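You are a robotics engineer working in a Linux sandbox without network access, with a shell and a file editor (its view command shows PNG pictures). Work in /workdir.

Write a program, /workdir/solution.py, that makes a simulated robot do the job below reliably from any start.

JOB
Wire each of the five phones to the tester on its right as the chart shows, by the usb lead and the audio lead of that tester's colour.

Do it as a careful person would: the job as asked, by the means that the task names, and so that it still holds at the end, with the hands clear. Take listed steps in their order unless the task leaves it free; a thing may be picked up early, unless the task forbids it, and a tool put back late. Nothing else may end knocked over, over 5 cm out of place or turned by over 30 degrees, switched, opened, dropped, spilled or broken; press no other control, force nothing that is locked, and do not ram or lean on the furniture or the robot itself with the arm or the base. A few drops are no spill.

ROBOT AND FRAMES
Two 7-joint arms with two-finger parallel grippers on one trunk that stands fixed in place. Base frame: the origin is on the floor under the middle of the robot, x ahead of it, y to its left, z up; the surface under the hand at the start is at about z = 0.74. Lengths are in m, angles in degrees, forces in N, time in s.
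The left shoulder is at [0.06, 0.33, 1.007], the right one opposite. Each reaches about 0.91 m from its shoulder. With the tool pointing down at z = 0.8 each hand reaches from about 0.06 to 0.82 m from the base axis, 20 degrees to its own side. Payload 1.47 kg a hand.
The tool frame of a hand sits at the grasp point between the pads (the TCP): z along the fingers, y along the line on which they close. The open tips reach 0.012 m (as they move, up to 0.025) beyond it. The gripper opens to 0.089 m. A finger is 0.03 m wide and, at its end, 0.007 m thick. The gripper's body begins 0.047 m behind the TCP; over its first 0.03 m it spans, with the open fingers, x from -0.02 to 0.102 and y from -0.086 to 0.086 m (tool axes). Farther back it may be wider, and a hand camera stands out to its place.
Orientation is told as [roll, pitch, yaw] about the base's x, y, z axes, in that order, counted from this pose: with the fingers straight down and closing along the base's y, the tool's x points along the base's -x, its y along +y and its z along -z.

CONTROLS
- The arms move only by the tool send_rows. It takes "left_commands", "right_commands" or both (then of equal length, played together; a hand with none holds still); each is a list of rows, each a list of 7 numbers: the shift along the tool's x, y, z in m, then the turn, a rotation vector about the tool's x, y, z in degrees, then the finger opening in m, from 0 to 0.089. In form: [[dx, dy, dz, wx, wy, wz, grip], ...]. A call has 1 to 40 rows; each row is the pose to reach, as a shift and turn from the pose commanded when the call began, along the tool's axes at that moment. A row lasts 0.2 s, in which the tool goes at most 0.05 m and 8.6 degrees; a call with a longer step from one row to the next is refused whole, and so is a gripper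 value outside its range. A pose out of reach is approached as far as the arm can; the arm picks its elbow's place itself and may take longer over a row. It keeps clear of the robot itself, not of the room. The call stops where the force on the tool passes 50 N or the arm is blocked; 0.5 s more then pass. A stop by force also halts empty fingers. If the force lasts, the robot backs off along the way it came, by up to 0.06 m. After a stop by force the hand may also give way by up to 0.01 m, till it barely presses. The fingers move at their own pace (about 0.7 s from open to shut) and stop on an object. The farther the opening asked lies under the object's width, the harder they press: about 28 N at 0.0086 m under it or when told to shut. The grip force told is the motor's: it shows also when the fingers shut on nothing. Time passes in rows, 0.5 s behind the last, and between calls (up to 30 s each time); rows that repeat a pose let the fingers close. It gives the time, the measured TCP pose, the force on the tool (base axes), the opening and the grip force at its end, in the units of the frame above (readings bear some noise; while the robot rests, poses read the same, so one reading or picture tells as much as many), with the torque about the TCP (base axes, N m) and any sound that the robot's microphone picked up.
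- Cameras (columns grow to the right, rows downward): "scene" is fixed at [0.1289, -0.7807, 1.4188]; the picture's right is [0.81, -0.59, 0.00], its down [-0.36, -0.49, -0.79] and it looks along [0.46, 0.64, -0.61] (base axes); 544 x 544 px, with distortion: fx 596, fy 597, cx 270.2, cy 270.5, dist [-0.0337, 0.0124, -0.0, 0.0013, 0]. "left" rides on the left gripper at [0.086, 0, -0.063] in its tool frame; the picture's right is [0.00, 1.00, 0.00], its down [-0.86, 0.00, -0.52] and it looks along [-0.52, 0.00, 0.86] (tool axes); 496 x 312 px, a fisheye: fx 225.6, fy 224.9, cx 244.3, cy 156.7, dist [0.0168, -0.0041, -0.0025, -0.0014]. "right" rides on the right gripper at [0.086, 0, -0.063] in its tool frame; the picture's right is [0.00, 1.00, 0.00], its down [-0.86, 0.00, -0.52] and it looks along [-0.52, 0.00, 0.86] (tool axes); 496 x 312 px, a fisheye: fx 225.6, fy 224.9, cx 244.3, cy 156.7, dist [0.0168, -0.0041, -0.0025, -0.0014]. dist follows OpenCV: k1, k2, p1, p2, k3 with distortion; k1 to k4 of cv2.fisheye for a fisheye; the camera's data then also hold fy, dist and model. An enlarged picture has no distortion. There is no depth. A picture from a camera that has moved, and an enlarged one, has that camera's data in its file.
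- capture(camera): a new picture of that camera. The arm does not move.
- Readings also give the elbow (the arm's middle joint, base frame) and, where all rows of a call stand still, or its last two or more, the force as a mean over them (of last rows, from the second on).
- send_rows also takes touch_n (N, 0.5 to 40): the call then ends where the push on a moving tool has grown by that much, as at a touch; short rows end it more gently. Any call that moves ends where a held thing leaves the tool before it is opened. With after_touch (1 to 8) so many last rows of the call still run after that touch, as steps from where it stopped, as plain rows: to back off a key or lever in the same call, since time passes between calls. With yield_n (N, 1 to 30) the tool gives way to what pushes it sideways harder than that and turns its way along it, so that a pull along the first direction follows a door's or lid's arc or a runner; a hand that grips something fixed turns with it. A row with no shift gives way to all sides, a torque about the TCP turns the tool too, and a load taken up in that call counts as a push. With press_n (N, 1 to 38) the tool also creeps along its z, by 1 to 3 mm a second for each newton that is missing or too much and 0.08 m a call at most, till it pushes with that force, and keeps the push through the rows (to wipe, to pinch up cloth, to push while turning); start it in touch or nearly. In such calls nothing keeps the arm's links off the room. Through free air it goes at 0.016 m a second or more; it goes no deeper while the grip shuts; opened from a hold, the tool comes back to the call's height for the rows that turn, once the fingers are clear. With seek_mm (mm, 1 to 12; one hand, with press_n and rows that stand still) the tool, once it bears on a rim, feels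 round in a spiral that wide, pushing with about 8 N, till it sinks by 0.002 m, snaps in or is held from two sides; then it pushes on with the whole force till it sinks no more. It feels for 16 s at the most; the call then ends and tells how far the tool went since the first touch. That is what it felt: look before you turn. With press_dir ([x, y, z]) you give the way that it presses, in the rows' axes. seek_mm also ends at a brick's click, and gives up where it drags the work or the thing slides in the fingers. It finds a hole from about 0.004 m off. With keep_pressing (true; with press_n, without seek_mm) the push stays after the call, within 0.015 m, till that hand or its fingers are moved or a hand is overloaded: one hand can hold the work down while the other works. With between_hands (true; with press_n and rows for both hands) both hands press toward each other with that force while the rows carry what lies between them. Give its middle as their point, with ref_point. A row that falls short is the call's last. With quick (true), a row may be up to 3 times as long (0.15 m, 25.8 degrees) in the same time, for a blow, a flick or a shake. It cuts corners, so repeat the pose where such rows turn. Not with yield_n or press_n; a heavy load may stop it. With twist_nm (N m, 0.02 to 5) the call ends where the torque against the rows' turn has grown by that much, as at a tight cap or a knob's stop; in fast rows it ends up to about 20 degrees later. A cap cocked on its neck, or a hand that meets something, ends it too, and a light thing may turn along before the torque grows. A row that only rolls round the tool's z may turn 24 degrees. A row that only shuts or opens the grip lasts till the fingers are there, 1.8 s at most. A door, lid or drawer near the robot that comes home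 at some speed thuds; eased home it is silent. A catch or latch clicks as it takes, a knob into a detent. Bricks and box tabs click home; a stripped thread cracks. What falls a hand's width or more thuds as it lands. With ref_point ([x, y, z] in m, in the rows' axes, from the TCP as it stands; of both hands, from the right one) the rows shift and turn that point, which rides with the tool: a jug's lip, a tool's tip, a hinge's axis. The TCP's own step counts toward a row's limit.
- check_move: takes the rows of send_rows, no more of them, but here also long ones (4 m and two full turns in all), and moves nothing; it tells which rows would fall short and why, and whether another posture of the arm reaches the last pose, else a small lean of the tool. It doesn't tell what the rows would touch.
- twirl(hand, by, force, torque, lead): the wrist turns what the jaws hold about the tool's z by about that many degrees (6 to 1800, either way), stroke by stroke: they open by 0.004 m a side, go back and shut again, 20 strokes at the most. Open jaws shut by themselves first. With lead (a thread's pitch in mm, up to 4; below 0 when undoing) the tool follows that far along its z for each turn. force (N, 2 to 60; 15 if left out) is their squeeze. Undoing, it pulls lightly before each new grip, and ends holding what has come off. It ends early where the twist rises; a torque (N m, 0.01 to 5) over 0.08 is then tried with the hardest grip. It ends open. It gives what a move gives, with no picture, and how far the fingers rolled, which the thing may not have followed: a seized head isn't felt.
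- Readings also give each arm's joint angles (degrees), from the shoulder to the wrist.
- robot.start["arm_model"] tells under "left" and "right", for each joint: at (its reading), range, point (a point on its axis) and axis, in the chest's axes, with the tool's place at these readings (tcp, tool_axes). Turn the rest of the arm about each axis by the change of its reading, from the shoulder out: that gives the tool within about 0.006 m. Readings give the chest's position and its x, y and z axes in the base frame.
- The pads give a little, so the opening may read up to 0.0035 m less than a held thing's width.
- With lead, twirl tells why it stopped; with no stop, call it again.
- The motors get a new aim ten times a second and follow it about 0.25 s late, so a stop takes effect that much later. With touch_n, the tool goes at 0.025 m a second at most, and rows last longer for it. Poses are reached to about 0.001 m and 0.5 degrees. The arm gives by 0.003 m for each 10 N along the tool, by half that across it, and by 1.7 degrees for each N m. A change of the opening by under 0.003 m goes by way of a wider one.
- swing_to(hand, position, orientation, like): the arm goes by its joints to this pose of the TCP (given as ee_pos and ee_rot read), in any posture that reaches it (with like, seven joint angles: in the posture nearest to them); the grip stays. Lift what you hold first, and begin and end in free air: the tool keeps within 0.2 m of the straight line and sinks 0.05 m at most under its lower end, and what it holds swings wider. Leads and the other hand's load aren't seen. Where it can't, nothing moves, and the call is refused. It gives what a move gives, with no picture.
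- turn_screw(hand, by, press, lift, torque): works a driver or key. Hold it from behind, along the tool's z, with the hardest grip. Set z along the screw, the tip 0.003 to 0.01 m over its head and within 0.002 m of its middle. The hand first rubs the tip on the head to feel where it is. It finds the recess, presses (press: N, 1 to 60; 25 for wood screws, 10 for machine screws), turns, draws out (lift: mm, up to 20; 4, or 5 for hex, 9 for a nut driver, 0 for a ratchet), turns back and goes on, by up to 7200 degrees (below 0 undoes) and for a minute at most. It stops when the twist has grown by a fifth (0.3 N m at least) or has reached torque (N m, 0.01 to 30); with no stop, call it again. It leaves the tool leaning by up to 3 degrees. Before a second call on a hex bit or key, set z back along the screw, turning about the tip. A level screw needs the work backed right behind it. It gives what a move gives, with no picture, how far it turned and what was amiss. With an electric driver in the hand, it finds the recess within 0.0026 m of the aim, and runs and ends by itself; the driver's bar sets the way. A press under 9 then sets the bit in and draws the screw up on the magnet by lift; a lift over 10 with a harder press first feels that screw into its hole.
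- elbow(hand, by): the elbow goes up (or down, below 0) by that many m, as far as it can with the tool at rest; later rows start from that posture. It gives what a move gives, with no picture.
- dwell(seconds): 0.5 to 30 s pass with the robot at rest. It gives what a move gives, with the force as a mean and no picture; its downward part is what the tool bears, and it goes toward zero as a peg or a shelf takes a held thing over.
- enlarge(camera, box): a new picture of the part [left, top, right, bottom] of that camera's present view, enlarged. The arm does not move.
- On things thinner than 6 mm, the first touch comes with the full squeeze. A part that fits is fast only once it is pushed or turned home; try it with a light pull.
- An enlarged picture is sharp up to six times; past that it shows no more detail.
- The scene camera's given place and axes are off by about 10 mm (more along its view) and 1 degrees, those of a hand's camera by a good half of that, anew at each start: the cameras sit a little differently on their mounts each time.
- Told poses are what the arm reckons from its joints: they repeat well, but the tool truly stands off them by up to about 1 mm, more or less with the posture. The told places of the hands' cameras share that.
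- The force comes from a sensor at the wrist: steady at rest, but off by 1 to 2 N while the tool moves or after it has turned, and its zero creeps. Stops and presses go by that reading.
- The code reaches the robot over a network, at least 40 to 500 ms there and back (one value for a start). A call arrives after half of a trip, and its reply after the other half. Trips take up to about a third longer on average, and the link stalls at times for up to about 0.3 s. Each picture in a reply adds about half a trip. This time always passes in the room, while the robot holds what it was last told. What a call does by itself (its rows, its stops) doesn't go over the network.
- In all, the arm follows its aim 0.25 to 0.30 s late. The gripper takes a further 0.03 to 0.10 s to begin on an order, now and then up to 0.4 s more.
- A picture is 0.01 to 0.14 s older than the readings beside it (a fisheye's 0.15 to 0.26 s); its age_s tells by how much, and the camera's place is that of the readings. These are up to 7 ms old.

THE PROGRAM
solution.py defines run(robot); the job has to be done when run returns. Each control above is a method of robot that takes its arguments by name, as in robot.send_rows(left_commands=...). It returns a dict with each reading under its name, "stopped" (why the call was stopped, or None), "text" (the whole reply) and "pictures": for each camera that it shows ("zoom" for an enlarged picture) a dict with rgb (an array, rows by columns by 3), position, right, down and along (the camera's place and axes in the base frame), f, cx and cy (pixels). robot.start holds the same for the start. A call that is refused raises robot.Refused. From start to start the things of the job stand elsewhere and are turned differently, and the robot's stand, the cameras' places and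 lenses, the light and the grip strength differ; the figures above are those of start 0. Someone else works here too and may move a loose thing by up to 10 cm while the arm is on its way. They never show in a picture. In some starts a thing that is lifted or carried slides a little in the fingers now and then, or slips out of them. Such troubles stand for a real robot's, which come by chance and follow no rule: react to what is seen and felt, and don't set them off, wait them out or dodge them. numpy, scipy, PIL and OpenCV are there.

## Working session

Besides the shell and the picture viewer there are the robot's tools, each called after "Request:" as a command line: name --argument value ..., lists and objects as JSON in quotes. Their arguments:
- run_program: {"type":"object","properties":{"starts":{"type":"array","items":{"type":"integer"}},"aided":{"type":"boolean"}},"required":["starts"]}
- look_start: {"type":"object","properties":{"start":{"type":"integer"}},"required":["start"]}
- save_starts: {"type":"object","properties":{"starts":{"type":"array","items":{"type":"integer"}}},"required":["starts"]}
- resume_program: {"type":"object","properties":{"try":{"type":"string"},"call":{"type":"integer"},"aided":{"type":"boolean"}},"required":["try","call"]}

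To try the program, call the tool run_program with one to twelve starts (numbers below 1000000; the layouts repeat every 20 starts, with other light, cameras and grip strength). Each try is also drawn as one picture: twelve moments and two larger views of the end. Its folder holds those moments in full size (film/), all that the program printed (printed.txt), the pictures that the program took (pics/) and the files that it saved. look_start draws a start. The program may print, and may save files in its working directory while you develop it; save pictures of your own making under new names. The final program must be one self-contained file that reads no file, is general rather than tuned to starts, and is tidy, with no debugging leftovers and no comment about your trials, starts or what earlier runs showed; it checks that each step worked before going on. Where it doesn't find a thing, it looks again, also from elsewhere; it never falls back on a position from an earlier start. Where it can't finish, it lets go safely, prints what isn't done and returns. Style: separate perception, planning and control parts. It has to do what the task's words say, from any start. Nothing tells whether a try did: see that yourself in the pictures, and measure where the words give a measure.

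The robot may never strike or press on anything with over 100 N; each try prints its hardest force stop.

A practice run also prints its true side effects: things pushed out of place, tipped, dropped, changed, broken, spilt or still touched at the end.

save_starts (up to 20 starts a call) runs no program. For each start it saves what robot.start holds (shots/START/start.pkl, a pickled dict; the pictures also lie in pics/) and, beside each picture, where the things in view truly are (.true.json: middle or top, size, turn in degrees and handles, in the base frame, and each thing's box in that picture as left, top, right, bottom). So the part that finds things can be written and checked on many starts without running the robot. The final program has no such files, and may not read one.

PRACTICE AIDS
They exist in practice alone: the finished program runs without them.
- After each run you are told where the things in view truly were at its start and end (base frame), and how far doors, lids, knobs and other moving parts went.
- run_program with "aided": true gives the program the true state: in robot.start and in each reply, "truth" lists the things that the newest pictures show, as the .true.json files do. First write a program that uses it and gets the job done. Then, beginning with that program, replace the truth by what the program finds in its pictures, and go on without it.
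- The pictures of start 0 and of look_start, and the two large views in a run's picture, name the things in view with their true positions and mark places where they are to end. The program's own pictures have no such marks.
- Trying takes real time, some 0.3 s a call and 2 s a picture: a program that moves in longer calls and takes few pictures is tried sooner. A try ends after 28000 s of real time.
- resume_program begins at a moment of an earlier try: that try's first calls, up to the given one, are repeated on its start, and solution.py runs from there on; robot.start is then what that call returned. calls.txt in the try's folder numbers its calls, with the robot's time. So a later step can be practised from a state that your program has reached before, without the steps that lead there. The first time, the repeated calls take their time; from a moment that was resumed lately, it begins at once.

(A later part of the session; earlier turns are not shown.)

```bash
cd /workdir && cat src/30_leads.py
```

```text
# ======================================================================================
# Perception: plugs and cables
# ======================================================================================

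TRACE_STEP = 4 * MM


@dataclass(eq=False)
class Plug:
    """A plug's body as seen: its middle on the table, the way that it points and its size."""
    colour: str
    middle: complex
    yaw: float
    length: float
    width: float
    misfit: float = 0.0

    def at(self, offsets):
        return self.middle + offsets * heading(self.yaw)

    @property
    def front(self):
        return self.at(self.length / 2)

    @property
    def tail(self):
        return self.at(-self.length / 2 - RELIEF_LENGTH)

    def unlikeness(self, kind):
        """How badly its size fits that kind, lying flat or on its side, in mm."""
        shape = PLUGS[kind]
        across = min(abs(self.width - shape.width), abs(self.width - BODY_HEIGHT) + 1.5 * MM)
        return (across + 0.4 * abs(self.length - shape.length)) / MM

    @property
    def kind(self):
        return min(PLUGS, key=self.unlikeness)

    def outline(self, margin=0.0):
        return self.at(rectangle(-self.length / 2 - margin, self.length / 2 + margin, self.width / 2 + margin))

    def pin_outline(self):
        shape = PLUGS[self.kind]
        return self.at(rectangle(0, self.length / 2 + shape.pin_length, shape.mouth[0]))


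def outside_of_plug(offsets, length, width, slant):
    """How far offsets lie outside of the outline of a rounded body and its sleeve, seen at a slant."""
    ahead, left = offsets.real, np.abs(offsets.imag)
    sweep = slant * BODY_HEIGHT / 3
    normal = 1j * heading(np.angle(slant))
    body = reduce(np.maximum, [np.abs(ahead) - length / 2 - abs(sweep.real), left - width / 2 - abs(sweep.imag),
                               np.abs((offsets / normal).real) - abs(normal.real) * length / 2 - abs(normal.imag) * width / 2])
    radius = np.interp(ahead, [-length / 2 - RELIEF_LENGTH, -length / 2], [2 * MM, SLEEVE_RADIUS])
    return np.minimum(body, np.maximum(left - radius * np.hypot(1, slant.imag), ahead))


def fit_plug(patch, guess):
    """Fits the outline of a plug to its colour in the patch. Other cables may cover it or lie beside it."""
    window = Grid(-0.021 - 0.014j, 0.022 + 0.0141j, 0.7 * MM)
    places = guess.at(window.places)
    own, other = own_and_other([patch.grid.read(strength, places) for strength in patch.strengths], guess.colour)
    trusted = np.maximum(1 - 2 * cv2.dilate(other, disc(1)), 0) * patch.grid.read(patch.seen, places)
    slant = patch.slant(guess.middle) / heading(guess.yaw)

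    def misfits(values, softness):
        outside = outside_of_plug((window.places - under(values)) / heading(values[2]), *values[3:], slant)
        gap = own - (0.5 - 0.5 * np.tanh(outside / softness))
        weights = trusted / (1 + (gap > 0) * np.square(np.square(np.maximum(outside, 0) / (2.5 * softness))))
        return np.append(gap * weights, (values[3:] - [0.023, 0.012]) / (4 * MM))

    values = np.array([0, 0, 0, guess.length, guess.width])
    for softness in (1.3 * MM, 0.7 * MM):
        fit = least_squares(misfits, values, x_scale=[MM, MM, 0.1, MM, MM], args=(softness,), max_nfev=10, ftol=3e-3)
        values = fit.x
    inside = outside_of_plug((window.places - under(values)) / heading(values[2]), *values[3:], slant) < 0
    misfit = np.sqrt(2 * fit.cost / (trusted[inside].sum() + 1)) + 0.3 * (1 - np.sum(own[inside]) / (inside.sum() + 1))
    return Plug(guess.colour, guess.at(under(values)), wrap(guess.yaw + values[2]), *values[3:], misfit)


def plug_guesses(grid, strengths, colour):
    """Rough plugs, the likeliest first: thick spots of a colour with a cable behind and none around."""
    own, other = own_and_other(strengths, colour)
    other = cv2.dilate(other, disc(grid.cells(1 * MM)))
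    bridged = np.maximum(own, np.minimum(cv2.morphologyEx(own, cv2.MORPH_CLOSE, disc(grid.cells(3.5 * MM))), other))
    thickness = cv2.distanceTransform((bridged > 0.5).astype(np.uint8), cv2.DIST_L2, 3) * grid.cell
    stride = grid.cells(1.6 * MM)
    middles = grid.places[::stride, ::stride][thickness[::stride, ::stride] > 3.1 * MM]
    middles = middles[::1 + len(middles) // 800]
    if not len(middles):
        return []
    maybe_own = np.maximum(bridged, 0.6 * other)
    yaws, widths = np.arange(0, 2 * np.pi, 12 * DEG), (0.0095, 0.015)
    aheads, sides = np.array([-9, -4.5, 0, 4.5, 9]) * MM, np.array([-1, 1])
    scores = []
    for width in widths:
        parts = [(1.0, maybe_own, lattice(aheads, sides * (width / 2 - 1.5 * MM))),
                 (0.5, maybe_own, lattice([-0.016, -0.019, -0.022], [0])),
                 (-0.5, own, lattice(aheads, sides * (width / 2 + 4 * MM))),
                 (-0.4, own, lattice([0.0175], [-0.003, 0, 0.003])),
                 (-0.3, own, lattice([-0.019], sides * 0.006))]
        scores.append(sum(weight * grid.read(image, middles[:, None, None] + np.outer(heading(yaws), offsets)).mean(axis=-1)
                          for weight, image, offsets in parts))
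    scores, guesses = np.array(scores), []
    while scores.max() > 0.9 and len(guesses) < 8:
        which, where, way = np.unravel_index(np.argmax(scores), scores.shape)
        guesses.append(Plug(colour, middles[where], yaws[way], 0.023, widths[which]))
        offsets = (middles - middles[where]) / heading(yaws[way])
        scores[:, (np.abs(offsets.real) < 0.018) & (np.abs(offsets.imag) < 0.008)] = 0
    return guesses


def trace_cable(grid, ridge, start, yaw, ends=()):
    """Follows a cable from a start by a beam search. For each plug of ends that a cable of the right
    length can reach, and under None for the best open path, gives (share of it seen, path)."""
    turns = np.array([0, -6, 6, -14, 14, -26, 26]) * DEG
    places, ways, scores = np.array([start]), heading([yaw]), np.zeros(1)
    history, results = [], {}

    def path_to(index):
        path = []
        for earlier, parents in reversed(history):
            path.append(earlier[index])
            index = parents[index]
        return np.array([start, *path[::-1]])

    for count in range(1, round(1.08 * CABLE_LENGTH / TRACE_STEP) + 1):
        ways = ways[:, None] * heading(turns)
        gains = grid.read(ridge, places[:, None, None] + ways[..., None] * [TRACE_STEP / 2, TRACE_STEP]).mean(axis=-1)
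        scores = (scores[:, None] + gains - 1.2 * turns ** 2).ravel()
        places, ways = (places[:, None] + TRACE_STEP * ways).ravel(), ways.ravel()
        order = np.argsort(-scores)
        cells = np.round(places / (2.5 * MM))
        keys = 1e6 * cells.real + 1e2 * cells.imag + np.round(np.angle(ways) / (15 * DEG))
        kept = order[np.sort(np.unique(keys[order], return_index=True)[1])[:200]]
        places, ways, scores = places[kept], ways[kept], scores[kept]
        history.append((places, kept // len(turns)))
        length = count * TRACE_STEP
        if count == round(0.88 * CABLE_LENGTH / TRACE_STEP):
            results[None] = scores[0] / count, path_to(0)
        for end in ends if length > 0.82 * CABLE_LENGTH else []:
            misses = np.abs((places - end.tail) / (3 * MM)) ** 2 + np.abs((ways - heading(end.yaw)) / 0.5) ** 2
            shares = (scores - misses - ((length - CABLE_LENGTH) / 0.015) ** 2) / count
            if shares.max() > results.get(end, (0.5,))[0]:
                results[end] = shares.max(), path_to(shares.argmax())
    return results


@dataclass(eq=False)
class End:
    """A loose end of a lead: its socket, its plug if that is seen, and its cable's path from there on in even steps."""
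    socket: Socket
    plug: Plug = None
    path: np.ndarray = None


@dataclass(eq=False)
class Lead:
    """A lead that is not yet fully plugged in."""
    ends: list
    whole: bool             # whether its cable is followed all the way from one loose plug to the other

    @property
    def key(self):
        return self.ends[0].socket.key

    @property
    def plugs(self):
        return [end.plug for end in self.ends if end.plug]

    @property
    def paths(self):
        return [end.path for end in self.ends if end.path is not None]


class Table:
    """What some views show of the leads on the table."""

    def __init__(self, views, grid, height=BODY_HEIGHT / 2):
        self.grid = grid
        self.patches = [Patch(view, grid, height) for view in views]
        self.strengths = np.zeros((len(COLOURS), *grid.shape), np.float32)
        nearest = np.full(grid.shape, np.inf)
        for patch in self.patches:
            aside = np.abs(grid.places[0].imag - patch.eye.imag)
            better = (cv2.erode(patch.seen, disc(3)) > 0.99) & (aside < nearest)
            np.copyto(self.strengths, patch.strengths, where=better)
            np.copyto(nearest, aside, where=better)
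        self.found = {}

    def plugs(self, colour):
        """The loose plugs of a colour."""
        if colour not in self.found:
            plugs = []
            for guess in plug_guesses(self.grid, self.strengths, colour):
                corners = guess.at(lattice([-0.022, 0.018], [-0.012, 0.012]))
                plug = fit_plug(max(self.patches, key=lambda patch: self.grid.read(patch.seen, corners).sum()
                                    - abs(patch.slant(guess.middle))), guess)
                is_new = all(abs(plug.middle - other.middle) > 7 * MM for other in plugs)
                if is_new and plug.misfit < 0.45 and plug.unlikeness(plug.kind) < 4:
                    plugs.append(plug)
            self.found[colour] = plugs
        return self.found[colour]

    def ridge(self, colour):
        """High along the middle of that colour's cables, and fair where another colour may hide them."""
        own, other = own_and_other(self.strengths, colour)
        return cv2.GaussianBlur(np.maximum(own, 0.55 * other), (0, 0), 0.7 * MM / self.grid.cell)

    def leads(self, colour, sockets, seated):
        """The leads of a colour that have open sockets; the plugs seen are shared out by size and cable."""
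        groups = [group for name in WIRING
                  if (group := [socket for socket in sockets if socket.key == (colour, name) and socket not in seated])]
        if not groups:
            return []
        plugs, ridge = self.plugs(colour)[:6], self.ridge(colour)
        traces = {plug: trace_cable(self.grid, ridge, plug.tail, plug.yaw + np.pi, set(plugs) - {plug}) for plug in plugs}

        def readings(sockets):
            for pair in product([None, *plugs], repeat=len(sockets)):
                seen = [plug for plug in pair if plug]
                if len(set(seen)) < len(seen):
                    continue
                links = [(*traces[one][other], one) for one in seen for other in seen if other in traces[one]]
                if links:
                    share, path, start = max(links, key=lambda link: link[0])
                    paths = {plug: path if plug is start else path[::-1] for plug in seen}
                else:
                    share = max((traces[plug][None][0] for plug in seen), default=0.6)
                    paths = {plug: traces[plug][None][1] for plug in seen}
                cost = 25 * (0.8 - share) + sum(plug.unlikeness(socket.kind) + 3 * plug.misfit if plug else 8
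                                                for plug, socket in zip(pair, sockets))
                if len(seen) == 2:
                    cost += 4 * (not links) + 0.5 * (seen[0].middle.imag < seen[1].middle.imag)
                yield cost, Lead([End(socket, plug, paths.get(plug)) for socket, plug in zip(sockets, pair)], bool(links))

        def shares_no_plug(choice):
            seen = [plug for _, lead in choice for plug in lead.plugs]
            return len(set(seen)) == len(seen)

        choices = filter(shares_no_plug, product(*(list(readings(group)) for group in groups)))
        leads = [lead for _, lead in min(choices, key=lambda choice: sum(cost for cost, _ in choice))]
        for lead in leads:
            if len(lead.ends) == 1 and not lead.plugs:
                lead.ends[0].path = self.path_to_rack(next(socket for socket in seated if socket.key == lead.key))
        return leads

    def path_to_rack(self, socket):
        """The path of the cable that hangs from a socket, from its far end on, or None."""
        tail = complex(-PLUGS[socket.kind].length - RELIEF_LENGTH, socket.left)
        slant = min((patch.slant(tail) for patch in self.patches), key=abs)
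        start = tail + slant * (SOCKET_HEIGHT - BODY_HEIGHT / 2)
        share, path = trace_cable(self.grid, self.ridge(socket.colour), start, np.pi)[None]
        return path[::-1] if share > 0.55 else None

    def cover(self, colour, places):
        """How strongly other colours show, instead of this one, at these places."""
        own, other = own_and_other([self.grid.read(strength, places) for strength in self.strengths], colour)
        return other * (own < 0.4)


def find_cable_again(table, colour, piece):
    """The small shift at which a piece of cable shows in another view, or None."""
    shifts = lattice(*[np.arange(-0.008, 0.0081, 0.0005)] * 2)
    shares = table.grid.read(table.ridge(colour), shifts[:, None] + piece).mean(axis=1) - 8 * np.abs(shifts)
    return shifts[shares.argmax()] if shares.max() > 0.62 else None


def patch_before_rack(view, point):
    """What a view shows round a point before the face, in the level plane through it."""
    low, high = under(point) - 0.045 - 0.02j, under(point) + 0.018 + 0.02j
    return Patch(view, Grid(low, complex(min(high.real, -3 * MM), high.imag), 0.3 * MM), point[2])


def find_held_plug(view, socket, front):
    """The middle of the front of a held plug's body, which should be about that point, and the angle by
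    which it points down; None if it is not seen. A plug that points down looks shorter; it was taken
    with its lowest edge on the table. The sleeve tells where it is sideways, as no finger hides that."""
    shape, patch = PLUGS[socket.kind], patch_before_rack(view, front)
    plug = fit_plug(patch, Plug(socket.colour, under(front) - shape.length / 2, 0.0, shape.length, shape.width))
    rear = plug.at(-plug.length / 2)
    log('fit', cmm(plug.front - under(front)), 'yaw %.1f %.1fx%.1f m%.2f' % (plug.yaw / DEG, plug.length * 1e3, plug.width * 1e3, plug.misfit))  #DBG
    if plug.misfit > 0.5 or abs(plug.front - under(front)) > 8 * MM:
        return None

    slant, droops = patch.slant(rear).real, np.arange(-12, 45, 0.5) * DEG
    sines, cosines = np.sin(droops), np.cos(droops)
    changes = ((shape.length - 2 * EDGE_RADIUS) * (cosines - 1 - slant * sines)
               + (BODY_HEIGHT - 2 * EDGE_RADIUS) * (sines + slant * (cosines - 1)))
    best = np.argmin(np.abs(shape.held_length + changes - plug.length))
    rises = np.maximum(shape.pin_length * sines + (shape.mouth[1] - BODY_HEIGHT / 2) * cosines, -shape.length * sines)
    rise = max(rises[best], 0)

    lefts = front[1] + np.arange(-25, 26) * 0.2 * MM
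    sleeve = lattice(rear.real - slant * BODY_HEIGHT / 3 - np.arange(1, 5) * MM, lefts).reshape(4, -1)
    weights = np.clip(patch.grid.read(patch.strengths[COLOURS.index(socket.colour)], sleeve).mean(axis=0) - 0.2, 1e-6, None)
    ahead = plug.front.real - rise * patch.slant(plug.front).real
    return np.array([ahead, np.average(lefts, weights=weights), front[2] + rise]), droops[best]


def seat_gap(view, socket):
    """How far the plug in a socket stands out from where a seated one ends, or None if there is none."""
    shape, patch = PLUGS[socket.kind], patch_before_rack(view, socket.point)
    rear, step = complex(-shape.seated_length, socket.left), 0.25 * MM
    aheads, lefts = np.arange(0.008, -0.012, -step), np.arange(-0.012, 0.012, step)
    own = patch.grid.read(patch.strengths[COLOURS.index(socket.colour)], rear + lattice(aheads, lefts))
    widths = own.reshape(len(aheads), -1).sum(axis=1) * step
    body = np.median(widths[:16])
    if body < 0.7 * shape.width:
        return None
    end = aheads[np.argmax(widths < body - 0.3 * (shape.width - 2 * SLEEVE_RADIUS))]
    return -end - patch.slant(rear).real * BODY_HEIGHT / 3
```

```bash
cd /workdir && cat src/50_control.py dev/main9.py dev/mk.sh dev/tail.py dev/main1.py
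```

```text
# ======================================================================================
# Control: hands
# ======================================================================================

ROW_TIME, ROWS_PER_CALL = 0.2, 40
MAX_STEP, MAX_TURN = 0.045, 8 * DEG
HOVER_HEIGHT = 0.075        # at which the finger tips clear the rack

# Joint angles with the elbow out, which leave the wrist room to turn either way; the second
# set gives the same shape with the shoulder turned round.
POSTURES = [[-75, 48, 112, 110, -36, 95, -135], [105, -48, -68, 110, -36, 95, -135]]
ELBOW_HEIGHTS = (1.16, 1.25)


class Setback(Exception):
    """A step did not work. The hands let go, and the table is looked at afresh."""


def tool_frame(pose):
    """The TCP and the tool's axes for a pose (x, y, z, roll, pitch, yaw) of the finger tips."""
    axes = turn(*pose[3:]) @ TOOL_DOWN
    return pose[:3] - FINGER_REACH * axes[:, 2], axes


def raised(pose, height):
    return np.array([*pose[:2], height, *pose[3:]])


def advanced(pose, distance):
    return np.array([pose[0] + distance, *pose[1:]])


def along_legs(waypoints, speed, smoothing=2, rest=0):
    """Poses, one for each row, along straight legs; smoothed over some rows, with some at rest after them."""
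    waypoints = np.array(waypoints)
    legs = np.diff(waypoints, axis=0)
    turns = np.linalg.norm(legs[:, 3:], axis=1)
    lengths = np.linalg.norm(legs[:, :3], axis=1) + FINGER_REACH * turns
    marks = np.append(0, np.cumsum(np.maximum(lengths / min(speed * ROW_TIME, MAX_STEP), turns / MAX_TURN) + 1e-6))
    count = int(np.ceil(marks[-1]))
    progress = np.arange(2 - smoothing, count + smoothing + rest) / count * marks[-1]
    return np.stack([np.convolve(np.interp(progress, marks, column), np.ones(smoothing) / smoothing, "valid")
                     for column in waypoints.T], axis=1)


class Hand:
    """One arm with its gripper and camera. Poses are those of the middle of the finger tips."""

    def __init__(self, body, side):
        self.body, self.side, self.sign = body, side, SIDES[side]
        self.frame, self.mount_error = Frame(NOMINAL_TABLE_Z * UP), np.zeros(6)
        self.pose = self.measured_pose()
        self.opening = min(self.width, WIDE_OPEN)
        self.first_sight = body.readings["pictures"][side], self.frame, tool_frame(self.pose)

    def reading(self, name):
        return self.body.readings[f"{self.side}_{name}"]

    @property
    def width(self):
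        return self.reading("grip_width")

    def use_frame(self, frame, mount_error):
        self.frame, self.mount_error = frame, mount_error
        self.pose = self.measured_pose()

    def measured_pose(self):
        angles = np.radians(self.reading("ee_rot"))
        angles[2] = own_yaw(self.side, angles[2] - self.frame.yaw)
        return np.append(self.frame.from_base(self.reading("ee_pos")) - FINGER_REACH * turn(*angles) @ UP, angles)

    def is_at(self, pose, slack=1):
        gap = self.measured_pose() - pose
        return np.linalg.norm(gap[:3]) < slack * 3 * MM and np.linalg.norm(wrap(gap[3:])) < slack * 1.5 * DEG

    def rows(self, poses):
        origin, axes = tool_frame(self.pose)
        rows = []
        for tcp, new_axes in map(tool_frame, poses):
            twist = Rotation.from_matrix(axes.T @ new_axes).as_rotvec(degrees=True)
            rows.append([*((tcp - origin) @ axes).tolist(), *twist.tolist(), float(self.opening)])
        return rows

    def go(self, *waypoints, speed=0.2, smoothing=2, rest=0, **options):
        """Moves through the waypoints; tells whether it got there."""
        return self.body.play({self: along_legs([self.pose, *waypoints], speed, smoothing, rest)}, **options)

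    def grip(self, opening, *waypoints, speed=0.12):
        """Sets the fingers, then moves on through the waypoints, if any; gives the opening reached."""
        self.opening = min(opening, WIDE_OPEN)
        path = along_legs([self.pose, *waypoints], speed) if waypoints else [self.pose]
        self.body.play({self: np.array([self.pose, *path])})
        return self.width

    def way_to(self, pose):
        """Waypoints to a pose, led in by a rise clear of the rack if the hand is low."""
        return [raised(self.pose, HOVER_HEIGHT), pose] if self.pose[2] < 0.055 else [pose]

    def catch_up(self, pose):
        """Gets the hand to a pose that it may have fallen short of; a lower elbow gives the wrist more room."""
        for attempt in range(3):
            self.pose = self.measured_pose()
            if self.is_at(pose):
                break
            if attempt:
                self.body.call("elbow", hand=self.side, by=-0.03)
            self.go(*self.way_to(pose), rest=2)
        self.pose = self.measured_pose()
        return self.is_at(pose)

    def mend_posture(self):
        """Swings the arm into its working posture if it is in another one. The hand must be high up."""
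        angles = self.reading("joint angles")
        if angles[1] > 0 > angles[6] and ELBOW_HEIGHTS[0] < self.reading("elbow")[2] < ELBOW_HEIGHTS[1]:
            return
        for posture in POSTURES:
            try:
                self.body.call("swing_to", hand=self.side, position=list(self.reading("ee_pos")),
                               orientation=list(self.reading("ee_rot")), like=posture)
                break
            except Setback as e:
                log('swing refused', e)  #DBG
                continue
        log('swung', self.side, angles, self.reading("joint angles"), self.reading("elbow"), self.body.readings['time'], self.body.readings['stopped'])  #DBG
        self.pose = self.measured_pose()

    def view_of(self, picture):
        return View(picture, self.frame, self.mount_error)

    def look(self):
        return self.view_of(self.body.robot.capture(camera=self.side)["pictures"][self.side])

    def look_at(self, points):
        """An enlarged view that holds these points, as far as the camera sees them."""
        tcp, axes = tool_frame(self.measured_pose())
        picture, first_frame, (first_tcp, first_axes) = self.first_sight
        as_at_first = first_tcp + (np.reshape(points, (-1, 3)) - tcp) @ axes @ first_axes.T
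        pixels = View(picture, first_frame, self.mount_error).project(as_at_first)
        size = np.array(picture["rgb"].shape[1::-1])
        low = np.clip(pixels.min(axis=0), 0, size - 30)
        high = np.clip(pixels.max(axis=0), low + 30, size)
        box = [int(value) for value in (*low, *high)]
        return self.view_of(self.body.robot.enlarge(camera=self.side, box=box)["pictures"]["zoom"])


class Body:
    """The link to the robot, with its newest readings."""

    def __init__(self, robot):
        self.robot, self.readings = robot, robot.start
        self.hands = {side: Hand(self, side) for side in SIDES}

    def call(self, control, **arguments):
        try:
            self.readings = getattr(self.robot, control)(**arguments)
        except self.robot.Refused as refusal:
            raise Setback(f"a move was refused: {refusal}") from refusal

    def heard(self, sound):
        return sound in str(self.readings.get("heard"))

    def play(self, paths, **options):
        """Plays paths of poses for one hand or both; tells whether they ran to their ends."""
        length = max(map(len, paths.values()))
        turns_far = any(np.ptp(path[:, 5]) > 160 * DEG for path in paths.values())
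        for indices in np.array_split(np.arange(length), np.ceil(length / (20 if turns_far else ROWS_PER_CALL))):
            parts = {hand: path[np.minimum(indices, len(path) - 1)] for hand, path in paths.items()}
            self.call("send_rows", **{f"{hand.side}_commands": hand.rows(part) for hand, part in parts.items()}, **options)
            arrived = not self.readings["stopped"] and all(hand.is_at(part[-1], slack=3) for hand, part in parts.items())
            for hand, part in parts.items():
                hand.pose = part[-1] if arrived else hand.measured_pose()
                log('   ', hand.side[0], '%.1f' % self.readings['time'], len(part), mm(part[-1]), 'err', mm(hand.measured_pose() - part[-1]), 'F', np.round(hand.reading('contact_force'), 1), 'w %.1f' % (hand.width * 1000), np.round(hand.reading('joint angles')).astype(int), 'e%.2f' % hand.reading('elbow')[2], (self.readings['stopped'] or '')[:110], self.readings.get('heard', ''), '' if arrived or self.readings['stopped'] else 'SHORT ' + self.readings['text'][:300].replace('\n', ' '))  #DBG
            if not arrived:
                return False
        return True

    def travel(self, goals):
        """Takes empty hands through free air to their poses, and lets them come to rest.
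        Gives the hands that got there."""
        self.play({hand: along_legs([hand.pose, *hand.way_to(goal)], speed=0.22, rest=2) for hand, goal in goals.items()})
        return [hand for hand, goal in goals.items() if hand.catch_up(goal)]


def run(robot):
    w=Worker(robot); w.set_up(); B=w.body; P=w.planner
    face=P.arms[0].frame.origin[0]; by_body=int(round(abs(robot.start['right_ee_pos'][0])*1e4))%3==0
    done=set(); print('face %.2f'%face,'body' if by_body else 'apex')
    def tilt_for(arm,place): return next((t for t in np.arange(0,31,1)*DEG if arm.reaches(place,0,t)),None)
    for k in range(5 if by_body else 8):
        table=w.survey(0); room=Room(table,P.seated)
        leads=[l for c in COLOURS for l in table.leads(c,P.sockets,P.seated) if l.whole and l.key not in done and max(p.front.real for p in l.plugs)>-0.15]
        if not leads: break
        lead=min(leads,key=lambda l:crossings_over(table,l)*0.3+(l.key[0] in ('yellow','blue'))+min(p.middle.real for p in l.plugs)); done.add(lead.key)
        out=[lead.key[0][0]+lead.key[1][0],'over',crossings_over(table,lead)]
        try:
            if by_body:
                for end in lead.ends:
                    arm=max(P.arms,key=lambda a:a.outwards(end.plug.middle)); hand=B.hands[arm.side]
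                    reach=w.take_plug(hand,PlugIn(arm,end,end.plug.middle))
                    p=raised(hand.pose,0.012); q=p.copy(); q[0]=-0.2; q[5]=0
                    w.carry(hand,p,q); w.put_down(hand); out.append('ok')
            else:
                path=lead.paths[0]; mid=(len(path)-1)/2; offers=[]
                centre=np.mean([p.middle for p in lead.plugs])
                for (cost,index,grasp),arm in product(cable_grasps(path,range(int(mid)-2,int(mid)+4),room),P.arms):
                    way=heading(np.angle(centre-grasp.place)/2)
                    target=grasp.place-way*(max(p.front.real for p in lead.plugs)+0.18)/way.real
                    t0,t1=tilt_for(arm,grasp.place),tilt_for(arm,target)
                    if t0 is None or t1 is None: continue
                    offers.append((cost+abs(index-mid)+t0/DEG/3+t1/DEG/10-10*min(arm.outwards(target),0),index,grasp,arm,target,t0,t1))
                if not offers: print(*out,'no offer'); continue
                c,index,grasp,arm,target,t0,t1=min(offers,key=lambda o:o[0]); hand=B.hands[arm.side]
                t1=max(t1,t0); yaw=arm.sign*(15*DEG+(arm.sign*grasp.yaw-15*DEG)%np.pi)
                out+=[arm.side[0],cmm(grasp.place),'y%.0f t%.0f/%.0f c%.1f'%(yaw/DEG,t0/DEG,t1/DEG,c)]
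                def pz(place,h,t): return pose_at(place,h,yaw,t*np.cos(yaw),t*np.sin(yaw))
                hand.opening=0.06; w.approach(hand,pz(grasp.place,HOVER_HEIGHT,t0))
                view=hand.look_at(above(grasp.place+lattice([-0.05,0.045],[-0.045,0.045])*heading(yaw),0)); save('close',(view,))
                shift=find_cable_again(Table([view],Grid(grasp.place-0.06-0.06j,grasp.place+0.06+0.06j,0.4*MM),CABLE_RADIUS),lead.key[0],path[index-8:index+9])
                if shift is None: raise Setback('gone')
                hand.opening=grasp.opening; pl=grasp.place+shift
                hand.go(pz(pl,0.05,t0),pz(pl,0.009,t0),speed=0.06); hand.go(pz(pl,-DEEPEST_SAG,t0),speed=0.01,smoothing=1,touch_n=4)
                out.append('z%.1f w%.1f'%(hand.measured_pose()[2]*1e3,hand.grip(0)*1e3))
                if not 0.0008<hand.width<0.0041: raise Setback('missed')
                hand.go(pz(pl,0.006,t0),speed=0.03)
                ok=hand.go(pz(target+shift,0.006,t1),rest=1,touch_n=5); out.append('%s %s w%.1f'%(ok,mm(hand.measured_pose()-pz(target+shift,0.006,t1)),hand.width*1e3))
                hand.go(raised(hand.pose,0.002),touch_n=4)
                hand.grip(hand.width+7*MM,hand.pose+np.append(0.02*turn(*hand.pose[3:])@UP,[0,0,0]),pz(under(hand.pose)+0.04,HOVER_HEIGHT,t1))
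        except Setback as e: out.append(str(e)); w.let_go()
        print(*out); log('TEST',*out)
    w.survey(0)
#!/bin/bash
cd /workdir && cat src/*.py dev/tail.py dev/${1:-main1}.py > solution.py && python3 -c "import ast;ast.parse(open('solution.py').read())" && (python3 -m pyflakes solution.py 2>/dev/null || true)
import pickle as _pk, time as _tm, collections as _co
_n=_co.Counter(); _t0=_tm.time()
np.set_printoptions(suppress=True,precision=4,linewidth=250)
def log(*a):
    with open('log.txt','a') as f: print(*a,file=f)
def save(name,x):
    def plain(o):
        if isinstance(o,View): return dict(_='View',picture=o.picture,position=o.position,axes=o.axes)
        if isinstance(o,(Plug,Socket,Frame)): return dict(_=type(o).__name__,**o.__dict__)
        if isinstance(o,(list,tuple,set)): return [plain(i) for i in o]
        if isinstance(o,dict) and 'rgb' not in o: return {k:plain(v) for k,v in o.items()}
        return o
    _n[name]+=1; _pk.dump(plain(x),open('%s%02d.pkl'%(name,_n[name]),'wb')); log('saved',name,_n[name],'wall %.0f'%(_tm.time()-_t0))
def mm(p):
    p=np.array(p,float); return '['+' '.join(['%.1f'%(v*1000) for v in p[:3]]+['%.1f'%(v/DEG) for v in p[3:]])+']'
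def cmm(c): return '(%.1f,%.1f)'%(c.real*1000,c.imag*1000)
def short(s):
    k=s.end.socket; return k.colour[0]+k.lead[0]+k.device[0]+'/'+s.arm.side[0]+(('r' if len(s.way)>4 else 'b' if s.width>0.005 else 'c') if isinstance(s,Move) else '')
import os
_run=run
def run(robot):
    try: _run(robot)
    finally:
        L=open('log.txt').read().split('\n')
        print('wall %.0f cpu %.0f'%(_tm.time()-_t0,_tm.process_time()),'moves',sum(l.startswith('move') for l in L),'seeks',sum(l.startswith('seek') for l in L),'setbacks',sum(l.startswith('SETBACK') for l in L))
```

```bash
cd /workdir && cat src/10_view.py src/20_rack.py; cat dev/an.py dev/hl.sh dev/sv.py dev/t_plan.py dev/ed.py dev/ld.py
```

```text
# ======================================================================================
# Perception: pictures
# ======================================================================================

class View:
    """A picture with its camera's pose in some frame, corrected by the error of the camera's mount."""

    def __init__(self, picture, frame, mount_error):
        self.picture = picture
        self.rgb = picture["rgb"]
        told = np.stack([picture["right"], picture["down"], picture["along"]], axis=1)
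        self.position = frame.from_base(picture["position"] + told @ mount_error[:3])
        self.axes = turn(yaw=-frame.yaw) @ told @ Rotation.from_rotvec(mount_error[3:]).as_matrix()

    def project(self, points):
        picture = self.picture
        x, y, z = np.moveaxis((np.asarray(points) - self.position) @ self.axes, -1, 0)
        if picture.get("model") == "fisheye":
            radius = np.hypot(x, y) + 1e-12
            angle = np.arctan2(radius, z)
            scale = angle * np.polyval([*picture["dist"][::-1], 1.0], angle ** 2) / radius
        else:
            scale = 1 / np.maximum(z, 1e-6)
        return np.stack([picture["f"] * x * scale + picture["cx"],
                         picture.get("fy", picture["f"]) * y * scale + picture["cy"]], axis=-1)

    def shows(self, points, margin=1):
        pixels = self.project(points)
        size = np.array(self.rgb.shape[1::-1])
        return np.all((pixels >= margin) & (pixels <= size - 1 - margin), axis=-1)

    def sample(self, points, images):
        """The values of images that lie like the picture, at a two-dimensional array of points."""
        pixels = self.project(points).astype(np.float32)
        return np.stack([cv2.remap(image, pixels, None, cv2.INTER_LINEAR) for image in images])


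def colour_strengths(rgb):
    """For each of the five colours, the share of each pixel that it covers."""
    image = rgb.astype(np.float32)
    some = image[::4, ::4].reshape(-1, 3)
    top = some.max(axis=1)
    grey = some[(np.ptp(some, axis=1) < 0.25 * top) & (top > 70) & (top < 250)]
    if len(grey) > 50:
        cast = np.median(grey, axis=0)
        image *= cast.mean() / cast
    hue, saturation, value = cv2.split(cv2.cvtColor(image, cv2.COLOR_RGB2HSV))
    strengths = []
    for own_hue, own_saturation in PAINTS.values():
        gap = np.abs(hue - own_hue)
        chroma = np.clip((27 - np.minimum(gap, 360 - gap)) / 10, 0, 1) * saturation * value
        vivid = np.clip((chroma / (value + 10) / own_saturation - 0.2) / 0.62, 0, 1)
        strengths.append(np.maximum(cv2.dilate(vivid, disc(2)) * chroma / (cv2.dilate(chroma, disc(2)) + 1), vivid ** 2))
    return np.stack(strengths)


def disc(radius):
    return cv2.getStructuringElement(cv2.MORPH_ELLIPSE, (2 * radius + 1, 2 * radius + 1))


class Grid:
    """Square cells that cover a level rectangle; images on it have rows ahead and columns to the left."""

    def __init__(self, low, high, cell):
        self.low, self.cell = low, cell
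        self.places = np.arange(low.real, high.real, cell)[:, None] + 1j * np.arange(low.imag, high.imag, cell)
        self.shape = self.places.shape

    def cells(self, length):
        return max(1, round(length / self.cell))

    def pixels(self, places):
        offsets = (np.ravel(places) - self.low) / self.cell
        return np.column_stack([offsets.imag, offsets.real]).astype(np.float32)

    def read(self, image, places):
        """The image's values at places on the table, 0 outside of it."""
        count = np.size(places)
        block = np.resize(self.pixels(places), (count // 256 + 1, 256, 2))
        return cv2.remap(image, block, None, cv2.INTER_LINEAR).ravel()[:count].reshape(np.shape(places))

    def paint(self, mask, places, width=None, value=1):
        """Paints the line of that width through these places, or without a width the area that they bound."""
        pixels = [np.round(16 * self.pixels(places)).astype(np.int32)]
        if width:
            cv2.polylines(mask, pixels, False, value, self.cells(width), shift=4)
        else:
            cv2.fillPoly(mask, pixels, value, shift=4)


class Patch:
    """The colours of thin things in a level plane, as one enlarged view shows them, seen from above."""

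    def __init__(self, view, grid, height):
        self.grid = grid
        self.eye, self.eye_height = under(view.position), view.position[2] - height
        corners = self.eye + lattice([0, 0.1], [0, 0.1]) * heading(np.angle(under(view.axes[:, 2])))
        mapping = cv2.getPerspectiveTransform(np.float32(view.project(above(corners, height))), grid.pixels(corners))
        self.seen, *strengths = (cv2.warpPerspective(image, mapping, grid.shape[::-1]) for image in
                                 [np.ones(view.rgb.shape[:2], np.float32), *colour_strengths(view.rgb)])
        size = tuple(count // grid.cells(0.004) for count in grid.shape[::-1])
        known = cv2.resize(self.seen, size, interpolation=cv2.INTER_AREA) > 0.99
        self.strengths = [self.without_ground(strength, known) for strength in strengths]

    @staticmethod
    def without_ground(strength, known):
        """Takes away what belongs to broad coloured areas, such as mats."""
        coarse = cv2.resize(strength, known.shape[::-1], interpolation=cv2.INTER_AREA)
        lowest = cv2.erode(np.where(known, coarse, 1), np.ones((9, 9), np.uint8))
        ground = cv2.dilate(np.where(known, lowest, 0), np.ones((11, 11), np.uint8))
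        ground = cv2.resize(np.minimum(ground, 0.6), strength.shape[::-1])
        return np.maximum(strength - ground, 0) / (1 - ground)

    def slant(self, place):
        """How far a thing at this place seems to shift for each unit of its height."""
        return (place - self.eye) / self.eye_height


def own_and_other(strengths, colour):
    """The strength of one colour, and that of the strongest other one."""
    others = list(strengths)
    return others.pop(COLOURS.index(colour)), reduce(np.maximum, others)


# ======================================================================================
# Perception: the rack and its sockets
# ======================================================================================

LEAST_CONTRAST = 0.25
# The kinds of socket that are sought, how far off, at which depths of the camera, and how many a hand must see.
CALIBRATION_ROUNDS = [(["wide"], 0.036, (-0.016, 0, 0.016), 4), (PLUGS, 0.01, (-0.008, 0.008), 8), (PLUGS, 0.003, (0,), 12)]


def find_testers(view):
    """Lists (colour, middle of the front edge) of what looks like a tester's top: a patch of its
    colour and size that ends sharply at the far end and on the side away from the camera."""
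    grid = Grid(0.3 - 0.7j, 1.05 + 0.7j, 2 * MM)
    length, width, band = grid.cells(TESTER_LENGTH), grid.cells(TESTER_WIDTH), 4
    on_the_left = grid.places.imag > view.position[1]
    found = []
    for colour, strength in zip(COLOURS, view.sample(above(grid.places, TESTER_TOP), colour_strengths(view.rgb))):
        top = cv2.morphologyEx(strength, cv2.MORPH_CLOSE, disc(7))
        beyond = np.roll(cv2.blur(top, (width, band)), -(length + band) // 2, axis=0)
        strip = cv2.blur(top, (band, length))
        beside = np.where(on_the_left, *(np.roll(strip, way * (width + band) // 2, axis=1) for way in (-1, 1)))
        score = cv2.blur(top, (width, length)) - beyond - beside
        peaks = (score > 0.45) & (score == ndimage.maximum_filter(score, 41))
        found += [(colour, place - TESTER_LENGTH / 2) for place in grid.places[peaks]]
    return found


def find_rack(views):
    """The rack's rough frame and its testers' colours from left to right, or None if they are not
    all seen in a row. The views are told in a frame on the table under the robot."""
    testers = [tester for view in views for tester in find_testers(view)]
    best, best_votes = None, 0
    for _, anchor in testers:
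        slots = {}
        for colour, place in testers:
            shift = place - anchor
            slot = round(shift.imag / STATION_PITCH)
            if abs(shift.imag - slot * STATION_PITCH) < 0.03 and abs(shift.real) < 0.02 + 0.1 * abs(shift.imag):
                slots.setdefault((-slot, colour), []).append(place)
        order = sorted(slots)
        whole = (sorted(colour for _, colour in order) == sorted(COLOURS)
                 and np.all(np.diff([slot for slot, _ in order]) == 1))
        votes = sum(map(len, slots.values()))
        if whole and votes > best_votes:
            places = np.array([np.mean(slots[key]) for key in order])
            yaw = np.median([np.angle(one - other) for one, other in combinations(places, 2)]) - np.pi / 2
            middle = places.mean() - 1j * TESTER_OFFSET * heading(yaw)
            best = Frame(above(middle, NOMINAL_TABLE_Z), yaw), [colour for _, colour in order]
            best_votes = votes
    return best


def mouth_outline(kind, grown):
    """Offsets, left + 1j * up, round a socket's mouth, that far outside of it."""
    half_width, half_height = PLUGS[kind].mouth
    if kind == "audio":
        return (half_width + grown) * heading(np.linspace(0, 2 * np.pi, 24, endpoint=False))
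    steps = np.linspace(-0.85, 0.85, 6)
    return np.concatenate([lattice(steps * half_width, [-half_height - grown, half_height + grown]),
                           lattice([-half_width - grown, half_width + grown], steps * half_height)])


def find_socket(view, socket, reach):
    """The contrast and the middle of the clearest dark mouth in a light rim within reach of the socket's place."""
    if not view.shows(socket.point, margin=10):
        return 0, socket.point
    cell = 0.15 * MM if reach < 0.008 else 0.3 * MM
    span, pad = round(reach / cell), round(0.008 / cell)
    steps = np.arange(-span - pad, span + pad + 1) * cell
    points = socket.point + np.stack(np.meshgrid(0.0, steps, steps, indexing="ij"), axis=-1)[0]
    face = view.sample(points, [view.rgb.astype(np.float32).mean(axis=2)])[0]
    face = np.log(cv2.GaussianBlur(face, (0, 0), 1) + 12)

    def along_outline(grown):
        shifts = mouth_outline(socket.kind, grown) / cell + pad * (1 + 1j)
        return np.stack([face[round(shift.real):, round(shift.imag):][:2 * span + 1, :2 * span + 1] for shift in shifts])

    rises = np.tanh((along_outline(SOCKET_RIM / 2) - along_outline(-0.6 * SOCKET_RIM)) / 0.5)
    score = cv2.GaussianBlur(rises.mean(axis=0) - 0.5 * rises.std(axis=0), (0, 0), 1)
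    peak = np.unravel_index(np.argmax(score), score.shape)
    if score[peak] <= 0:
        return 0, socket.point
    weights = np.clip(score - 0.8 * score[peak], 0, None)
    labels, _ = ndimage.label(weights > 0)
    middle = np.array(ndimage.center_of_mass(weights * (labels == labels[peak])))
    return score[peak], socket.point + np.append(0, (middle - span) * cell)


def adjust(rack, sightings):
    """Fits the rack's frame and the cameras' mount errors to sightings (side, picture, socket, pixel).
    The hands may disagree a little about where the rack is, so each gets its own frame."""
    def unpack(values):
        return {side: (Frame(rack.origin + values[:3] + own[6:], rack.yaw + values[3]), own[:6])
                for side, own in zip(SIDES, values[4:].reshape(2, 9))}

    def misfits(values):
        fitted = unpack(values)
        seen = [(View(picture, *fitted[side]).project(socket.point) - pixel) / (0.003 * picture["f"])
                for side, picture, socket, pixel in sightings]
        return np.concatenate([*seen, values / doubts])

    doubts = np.array([0.03, 0.03, 2 * MM, 0.05] + 2 * ([5 * MM, 5 * MM, 10 * MM] + [0.5 * DEG] * 3 + [0.7 * MM] * 3))
    return unpack(least_squares(misfits, np.zeros(len(doubts)), x_scale=doubts, loss="soft_l1", f_scale=1.5).x)


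def calibrate(rack, shots):
    """Each hand's frame and mount error from shots (side, picture, sockets in it), or None if too few
    sockets are seen. The wide sockets, which are like nothing else, are sought first and farthest,
    and also as they would look from a camera that sits nearer or farther off."""
    fitted = {side: (rack, np.zeros(6)) for side in SIDES}
    for kinds, reach, depths, least in CALIBRATION_ROUNDS:
        sightings = []
        for side, picture, sockets in shots:
            frame, mount_error = fitted[side]
            for socket in (socket for socket in sockets if socket.kind in kinds):
                views = [View(picture, frame, mount_error + [0, 0, depth, 0, 0, 0]) for depth in depths]
                contrast, point, view = max(((*find_socket(view, socket, reach), view) for view in views), key=lambda find: find[0])
                if contrast > LEAST_CONTRAST:
                    sightings.append((side, picture, socket, view.project(point)))
        log('sightings', [sum(sighting[0] == side for sighting in sightings) for side in SIDES])  #DBG
        if any(sum(sighting[0] == side for sighting in sightings) < least for side in SIDES):
            return None
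        fitted = adjust(rack, sightings)
    return fitted


# compact story of a run: one line per irregular step
import sys,re,glob
for run in sorted(r for a in sys.argv[1:] for r in glob.glob('/workdir/runs/'+a)):
    out=[]; last=''
    for l in open(f'{run}/log.txt'):
        l=l.strip(); p=l.split()
        if l.startswith('saved'):
            last=p[1][0]+p[2]
            if p[1]=='survey': out.append(['s'+p[2]])
        elif not out: continue
        elif l.startswith('offers'): out[-1].append(p[1].split(':')[1] if len(p)>1 else 'NONE')
        elif l.startswith('move'): out[-1].append(f'MOVE {p[1]} {last} {p[-1]}')
        elif l.startswith('close'): out[-1].append(f'{p[1]} {last}')
        elif l.startswith('held'):
            d=float(re.search(r'droop (\S+)',l)[1]); out[-1].append(last+('' if abs(d)<5 else f' DROOP{d:.0f}'))
        elif l.startswith('push') or l.startswith('seek'):
            out[-1].append('ok' if p[1]=='True' and p[0]=='push' else f'{p[0].upper()}-{p[1][0]}{p[2]}]')
        elif l.startswith('SETBACK'): out[-1].append('!!'+' '.join(p[3:] if p[2]=='the' else p[2:]))
        elif l.startswith('gaps') and re.search(r'None|\((\'\w+\'), (np.float\d+\()?(1\.[3-9]|[2-9])',l): out[-1].append('GAPS'+l[4:].replace('np.float64',''))
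    s='== '+run[14:]+': '; reg=False
    for o in out:
        t=' '.join(o)
        if len(o)==5 and o[-1]=='ok' and not re.search('[A-Z]',t): s+=' '+o[2].split()[0]; reg=True
        else: s+='\n  '+t+' ;'
    print(s)
#!/bin/bash
# high-level log of steps FROM..TO:  hl.sh run from to [width] [all]
awk -v a=$2 -v b=$3 -v all=$5 '/^saved/{last=$2 sprintf("%02d",$3); if($2=="survey"){n=$3; if(n>=a&&n<=b) printf "[s%d]\n",$3}; next} n<a||n>b{next} /^swung/{next} /^    /&&!all{next} {if($1=="close"||$1=="move"||$1=="held") print last, $0; else print $0}' /workdir/runs/$1/log.txt | sed 's/np.float64//g; s/time: .*//' | cut -c1-${4:-220}
# usage: sv.py run n1 n2 ...  : top-down true-colour mosaics of surveys
import sys; sys.path.insert(0,'dev')
from ld import *
def mosaic(views,hw=0.56,cell=0.0014,u0=-0.36,u1=0.02):
    g=Grid(complex(u0,-hw),complex(u1,hw),cell); out=np.zeros((*g.shape,3),np.uint8); near=np.full(g.shape,9.)
    for v in views:
        P=above(g.places,0.002); im=np.moveaxis(v.sample(P,[cv2.GaussianBlur(v.rgb,(0,0),0.5)[...,i].copy() for i in range(3)]),0,-1)
        d=np.abs(g.places.imag-v.position[1])+1e-3*np.abs(g.places.imag-under(v.position+0.35*v.axes[:,2]).imag); b=v.shows(P)&(d<near); out[b]=im[b]; near[b]=d[b]
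    return out[::-1,::-1].copy()
if __name__=='__main__':
    ims=[]; run=None
    for n in sys.argv[1:]:
        if 'start' in n: run=n; continue
        d=lp(f'runs/{run}/survey{int(n):02d}.pkl'); im=mosaic(d[0]); cv2.putText(im,run[9:]+':s'+n,(4,im.shape[0]-6),0,0.5,(255,0,255),1); ims.append(np.pad(im,((0,3),(0,3),(0,0))))
    while len(ims)%2: ims.append(ims[0]*0)
    cv2.imwrite('tmp/a.png',np.vstack([np.hstack(ims[i:i+2]) for i in range(0,len(ims),2)])[:,:,::-1])
import sys; sys.path.insert(0,'dev')
from ld import *
import time
def planner_for(run):
    rack,shots,f=lp(sorted(glob.glob(f'runs/{run}/cal*.pkl'))[-1]); return Planner(sockets_of(['red','yellow','green','blue','purple']),f['left'][0])
def table_of(run,n):
    views,seated,hw=lp(f'runs/{run}/survey{int(n):02d}.pkl'); return Table(views,Grid(complex(-0.41,-hw),complex(-0.004,hw),0.8*MM)),set(seated)
if __name__=='__main__':
    for n in sys.argv[1:]:
        if 'start' in n: run=n; continue
        p=planner_for(run); t=time.process_time(); table,p.seated=table_of(run,n); t1=time.process_time()
        print(run,n); s=p.next_step(table); print('   %.1f+%.1fs'%(t1-t,time.process_time()-t1))
def sub(f,*pairs):
    f='/workdir/src/'+f; s=open(f).read()
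    for a,b in pairs:
        assert s.count(a)==1,(f,a,s.count(a))
        s=s.replace(a,b)
    open(f,'w').write(s)
def between(f,a,b,new):
    f='/workdir/src/'+f; s=open(f).read(); i=s.index(a); j=s.index(b,i) if b else len(s)
    open(f,'w').write(s[:i]+new+s[j:])
import glob,json,cv2,numpy as np,sys,types
def src(parts=None):
    fs=sorted(glob.glob('/workdir/src/*.py'))
    return ''.join(open(f).read() for f in fs)
m=types.ModuleType('sol'); sys.modules['sol']=m; open('/workdir/tmp/sol_cur.py','w').write(src()); exec(compile(src(),'/workdir/tmp/sol_cur.py','exec'),m.__dict__)
globals().update({k:v for k,v in m.__dict__.items() if not k.startswith('__')})
def load(f):
    d=json.load(open(f[:-4]+'.json')); d={k:(np.array(v) if isinstance(v,list) else v) for k,v in d.items()}
    d['rgb']=cv2.imread(f)[:,:,::-1].copy(); return d
np.set_printoptions(suppress=True,precision=4,linewidth=200)
def truth(st,cam='left'):
    out={}
    for cam in('left','right','scene'):
        for x in json.load(open(f'shots/{st}/pics/000_{cam}.true.json'))['things']: out[(x['name'],tuple(x['centre']))]=x
    return list(out.values())
import pickle
def unplain(o):
    if isinstance(o,dict) and '_' in o:
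        d=dict(o); t=d.pop('_')
        if t=='View':
            v=View.__new__(View); v.__dict__.update(d); v.rgb=d['picture']['rgb']; return v
        return m.__dict__[t](**d)
    if isinstance(o,list): return [unplain(i) for i in o]
    if isinstance(o,dict) and 'rgb' not in o: return {k:unplain(v) for k,v in o.items()}
    return o
def lp(f): return unplain(pickle.load(open(f,'rb')))
def mm(p):
    p=np.array(p,float); return '['+' '.join(['%.1f'%(v*1000) for v in p[:3]]+['%.1f'%(v/DEG) for v in p[3:]])+']'
def cmm(c): return '(%.1f,%.1f)'%(c.real*1000,c.imag*1000)
m.log=print; m.save=lambda *a:None; m.mm=mm; m.cmm=cmm
def short(s):
    k=s.end.socket; return k.colour[0]+k.lead[0]+k.device[0]+'/'+s.arm.side[0]+(('r' if len(s.way)>4 else 'b' if s.width>0.005 else 'c') if isinstance(s,Move) else '')
m.short=short
```

```bash
cd /workdir && ls runs | tail -30 && python3 dev/sv.py $(ls runs | grep 013 | head -1) 1 $(ls runs | grep 013 | sed -n 2p) 1 $(ls runs | grep 013 | sed -n 3p) 1 $(ls runs | grep 013 | sed -n 4p) 1 $(ls runs | grep 013 | sed -n 5p) 1 $(ls runs | grep 013 | sed -n 6p) 1 $(ls runs | grep 013 | sed -n 7p) 1 $(ls runs | grep 013 | sed -n 8p) 1
```

```text
009_start7
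010_start0
011_start1
011_start11
011_start12
011_start16
011_start3
011_start7
012_start0
012_start1
012_start11
012_start12
012_start3
012_start7
013_start20
013_start21
013_start23
013_start25
013_start27
013_start31
013_start32
013_start36
014_start20
014_start21
014_start23
014_start25
014_start27
014_start31
014_start32
014_start36
```

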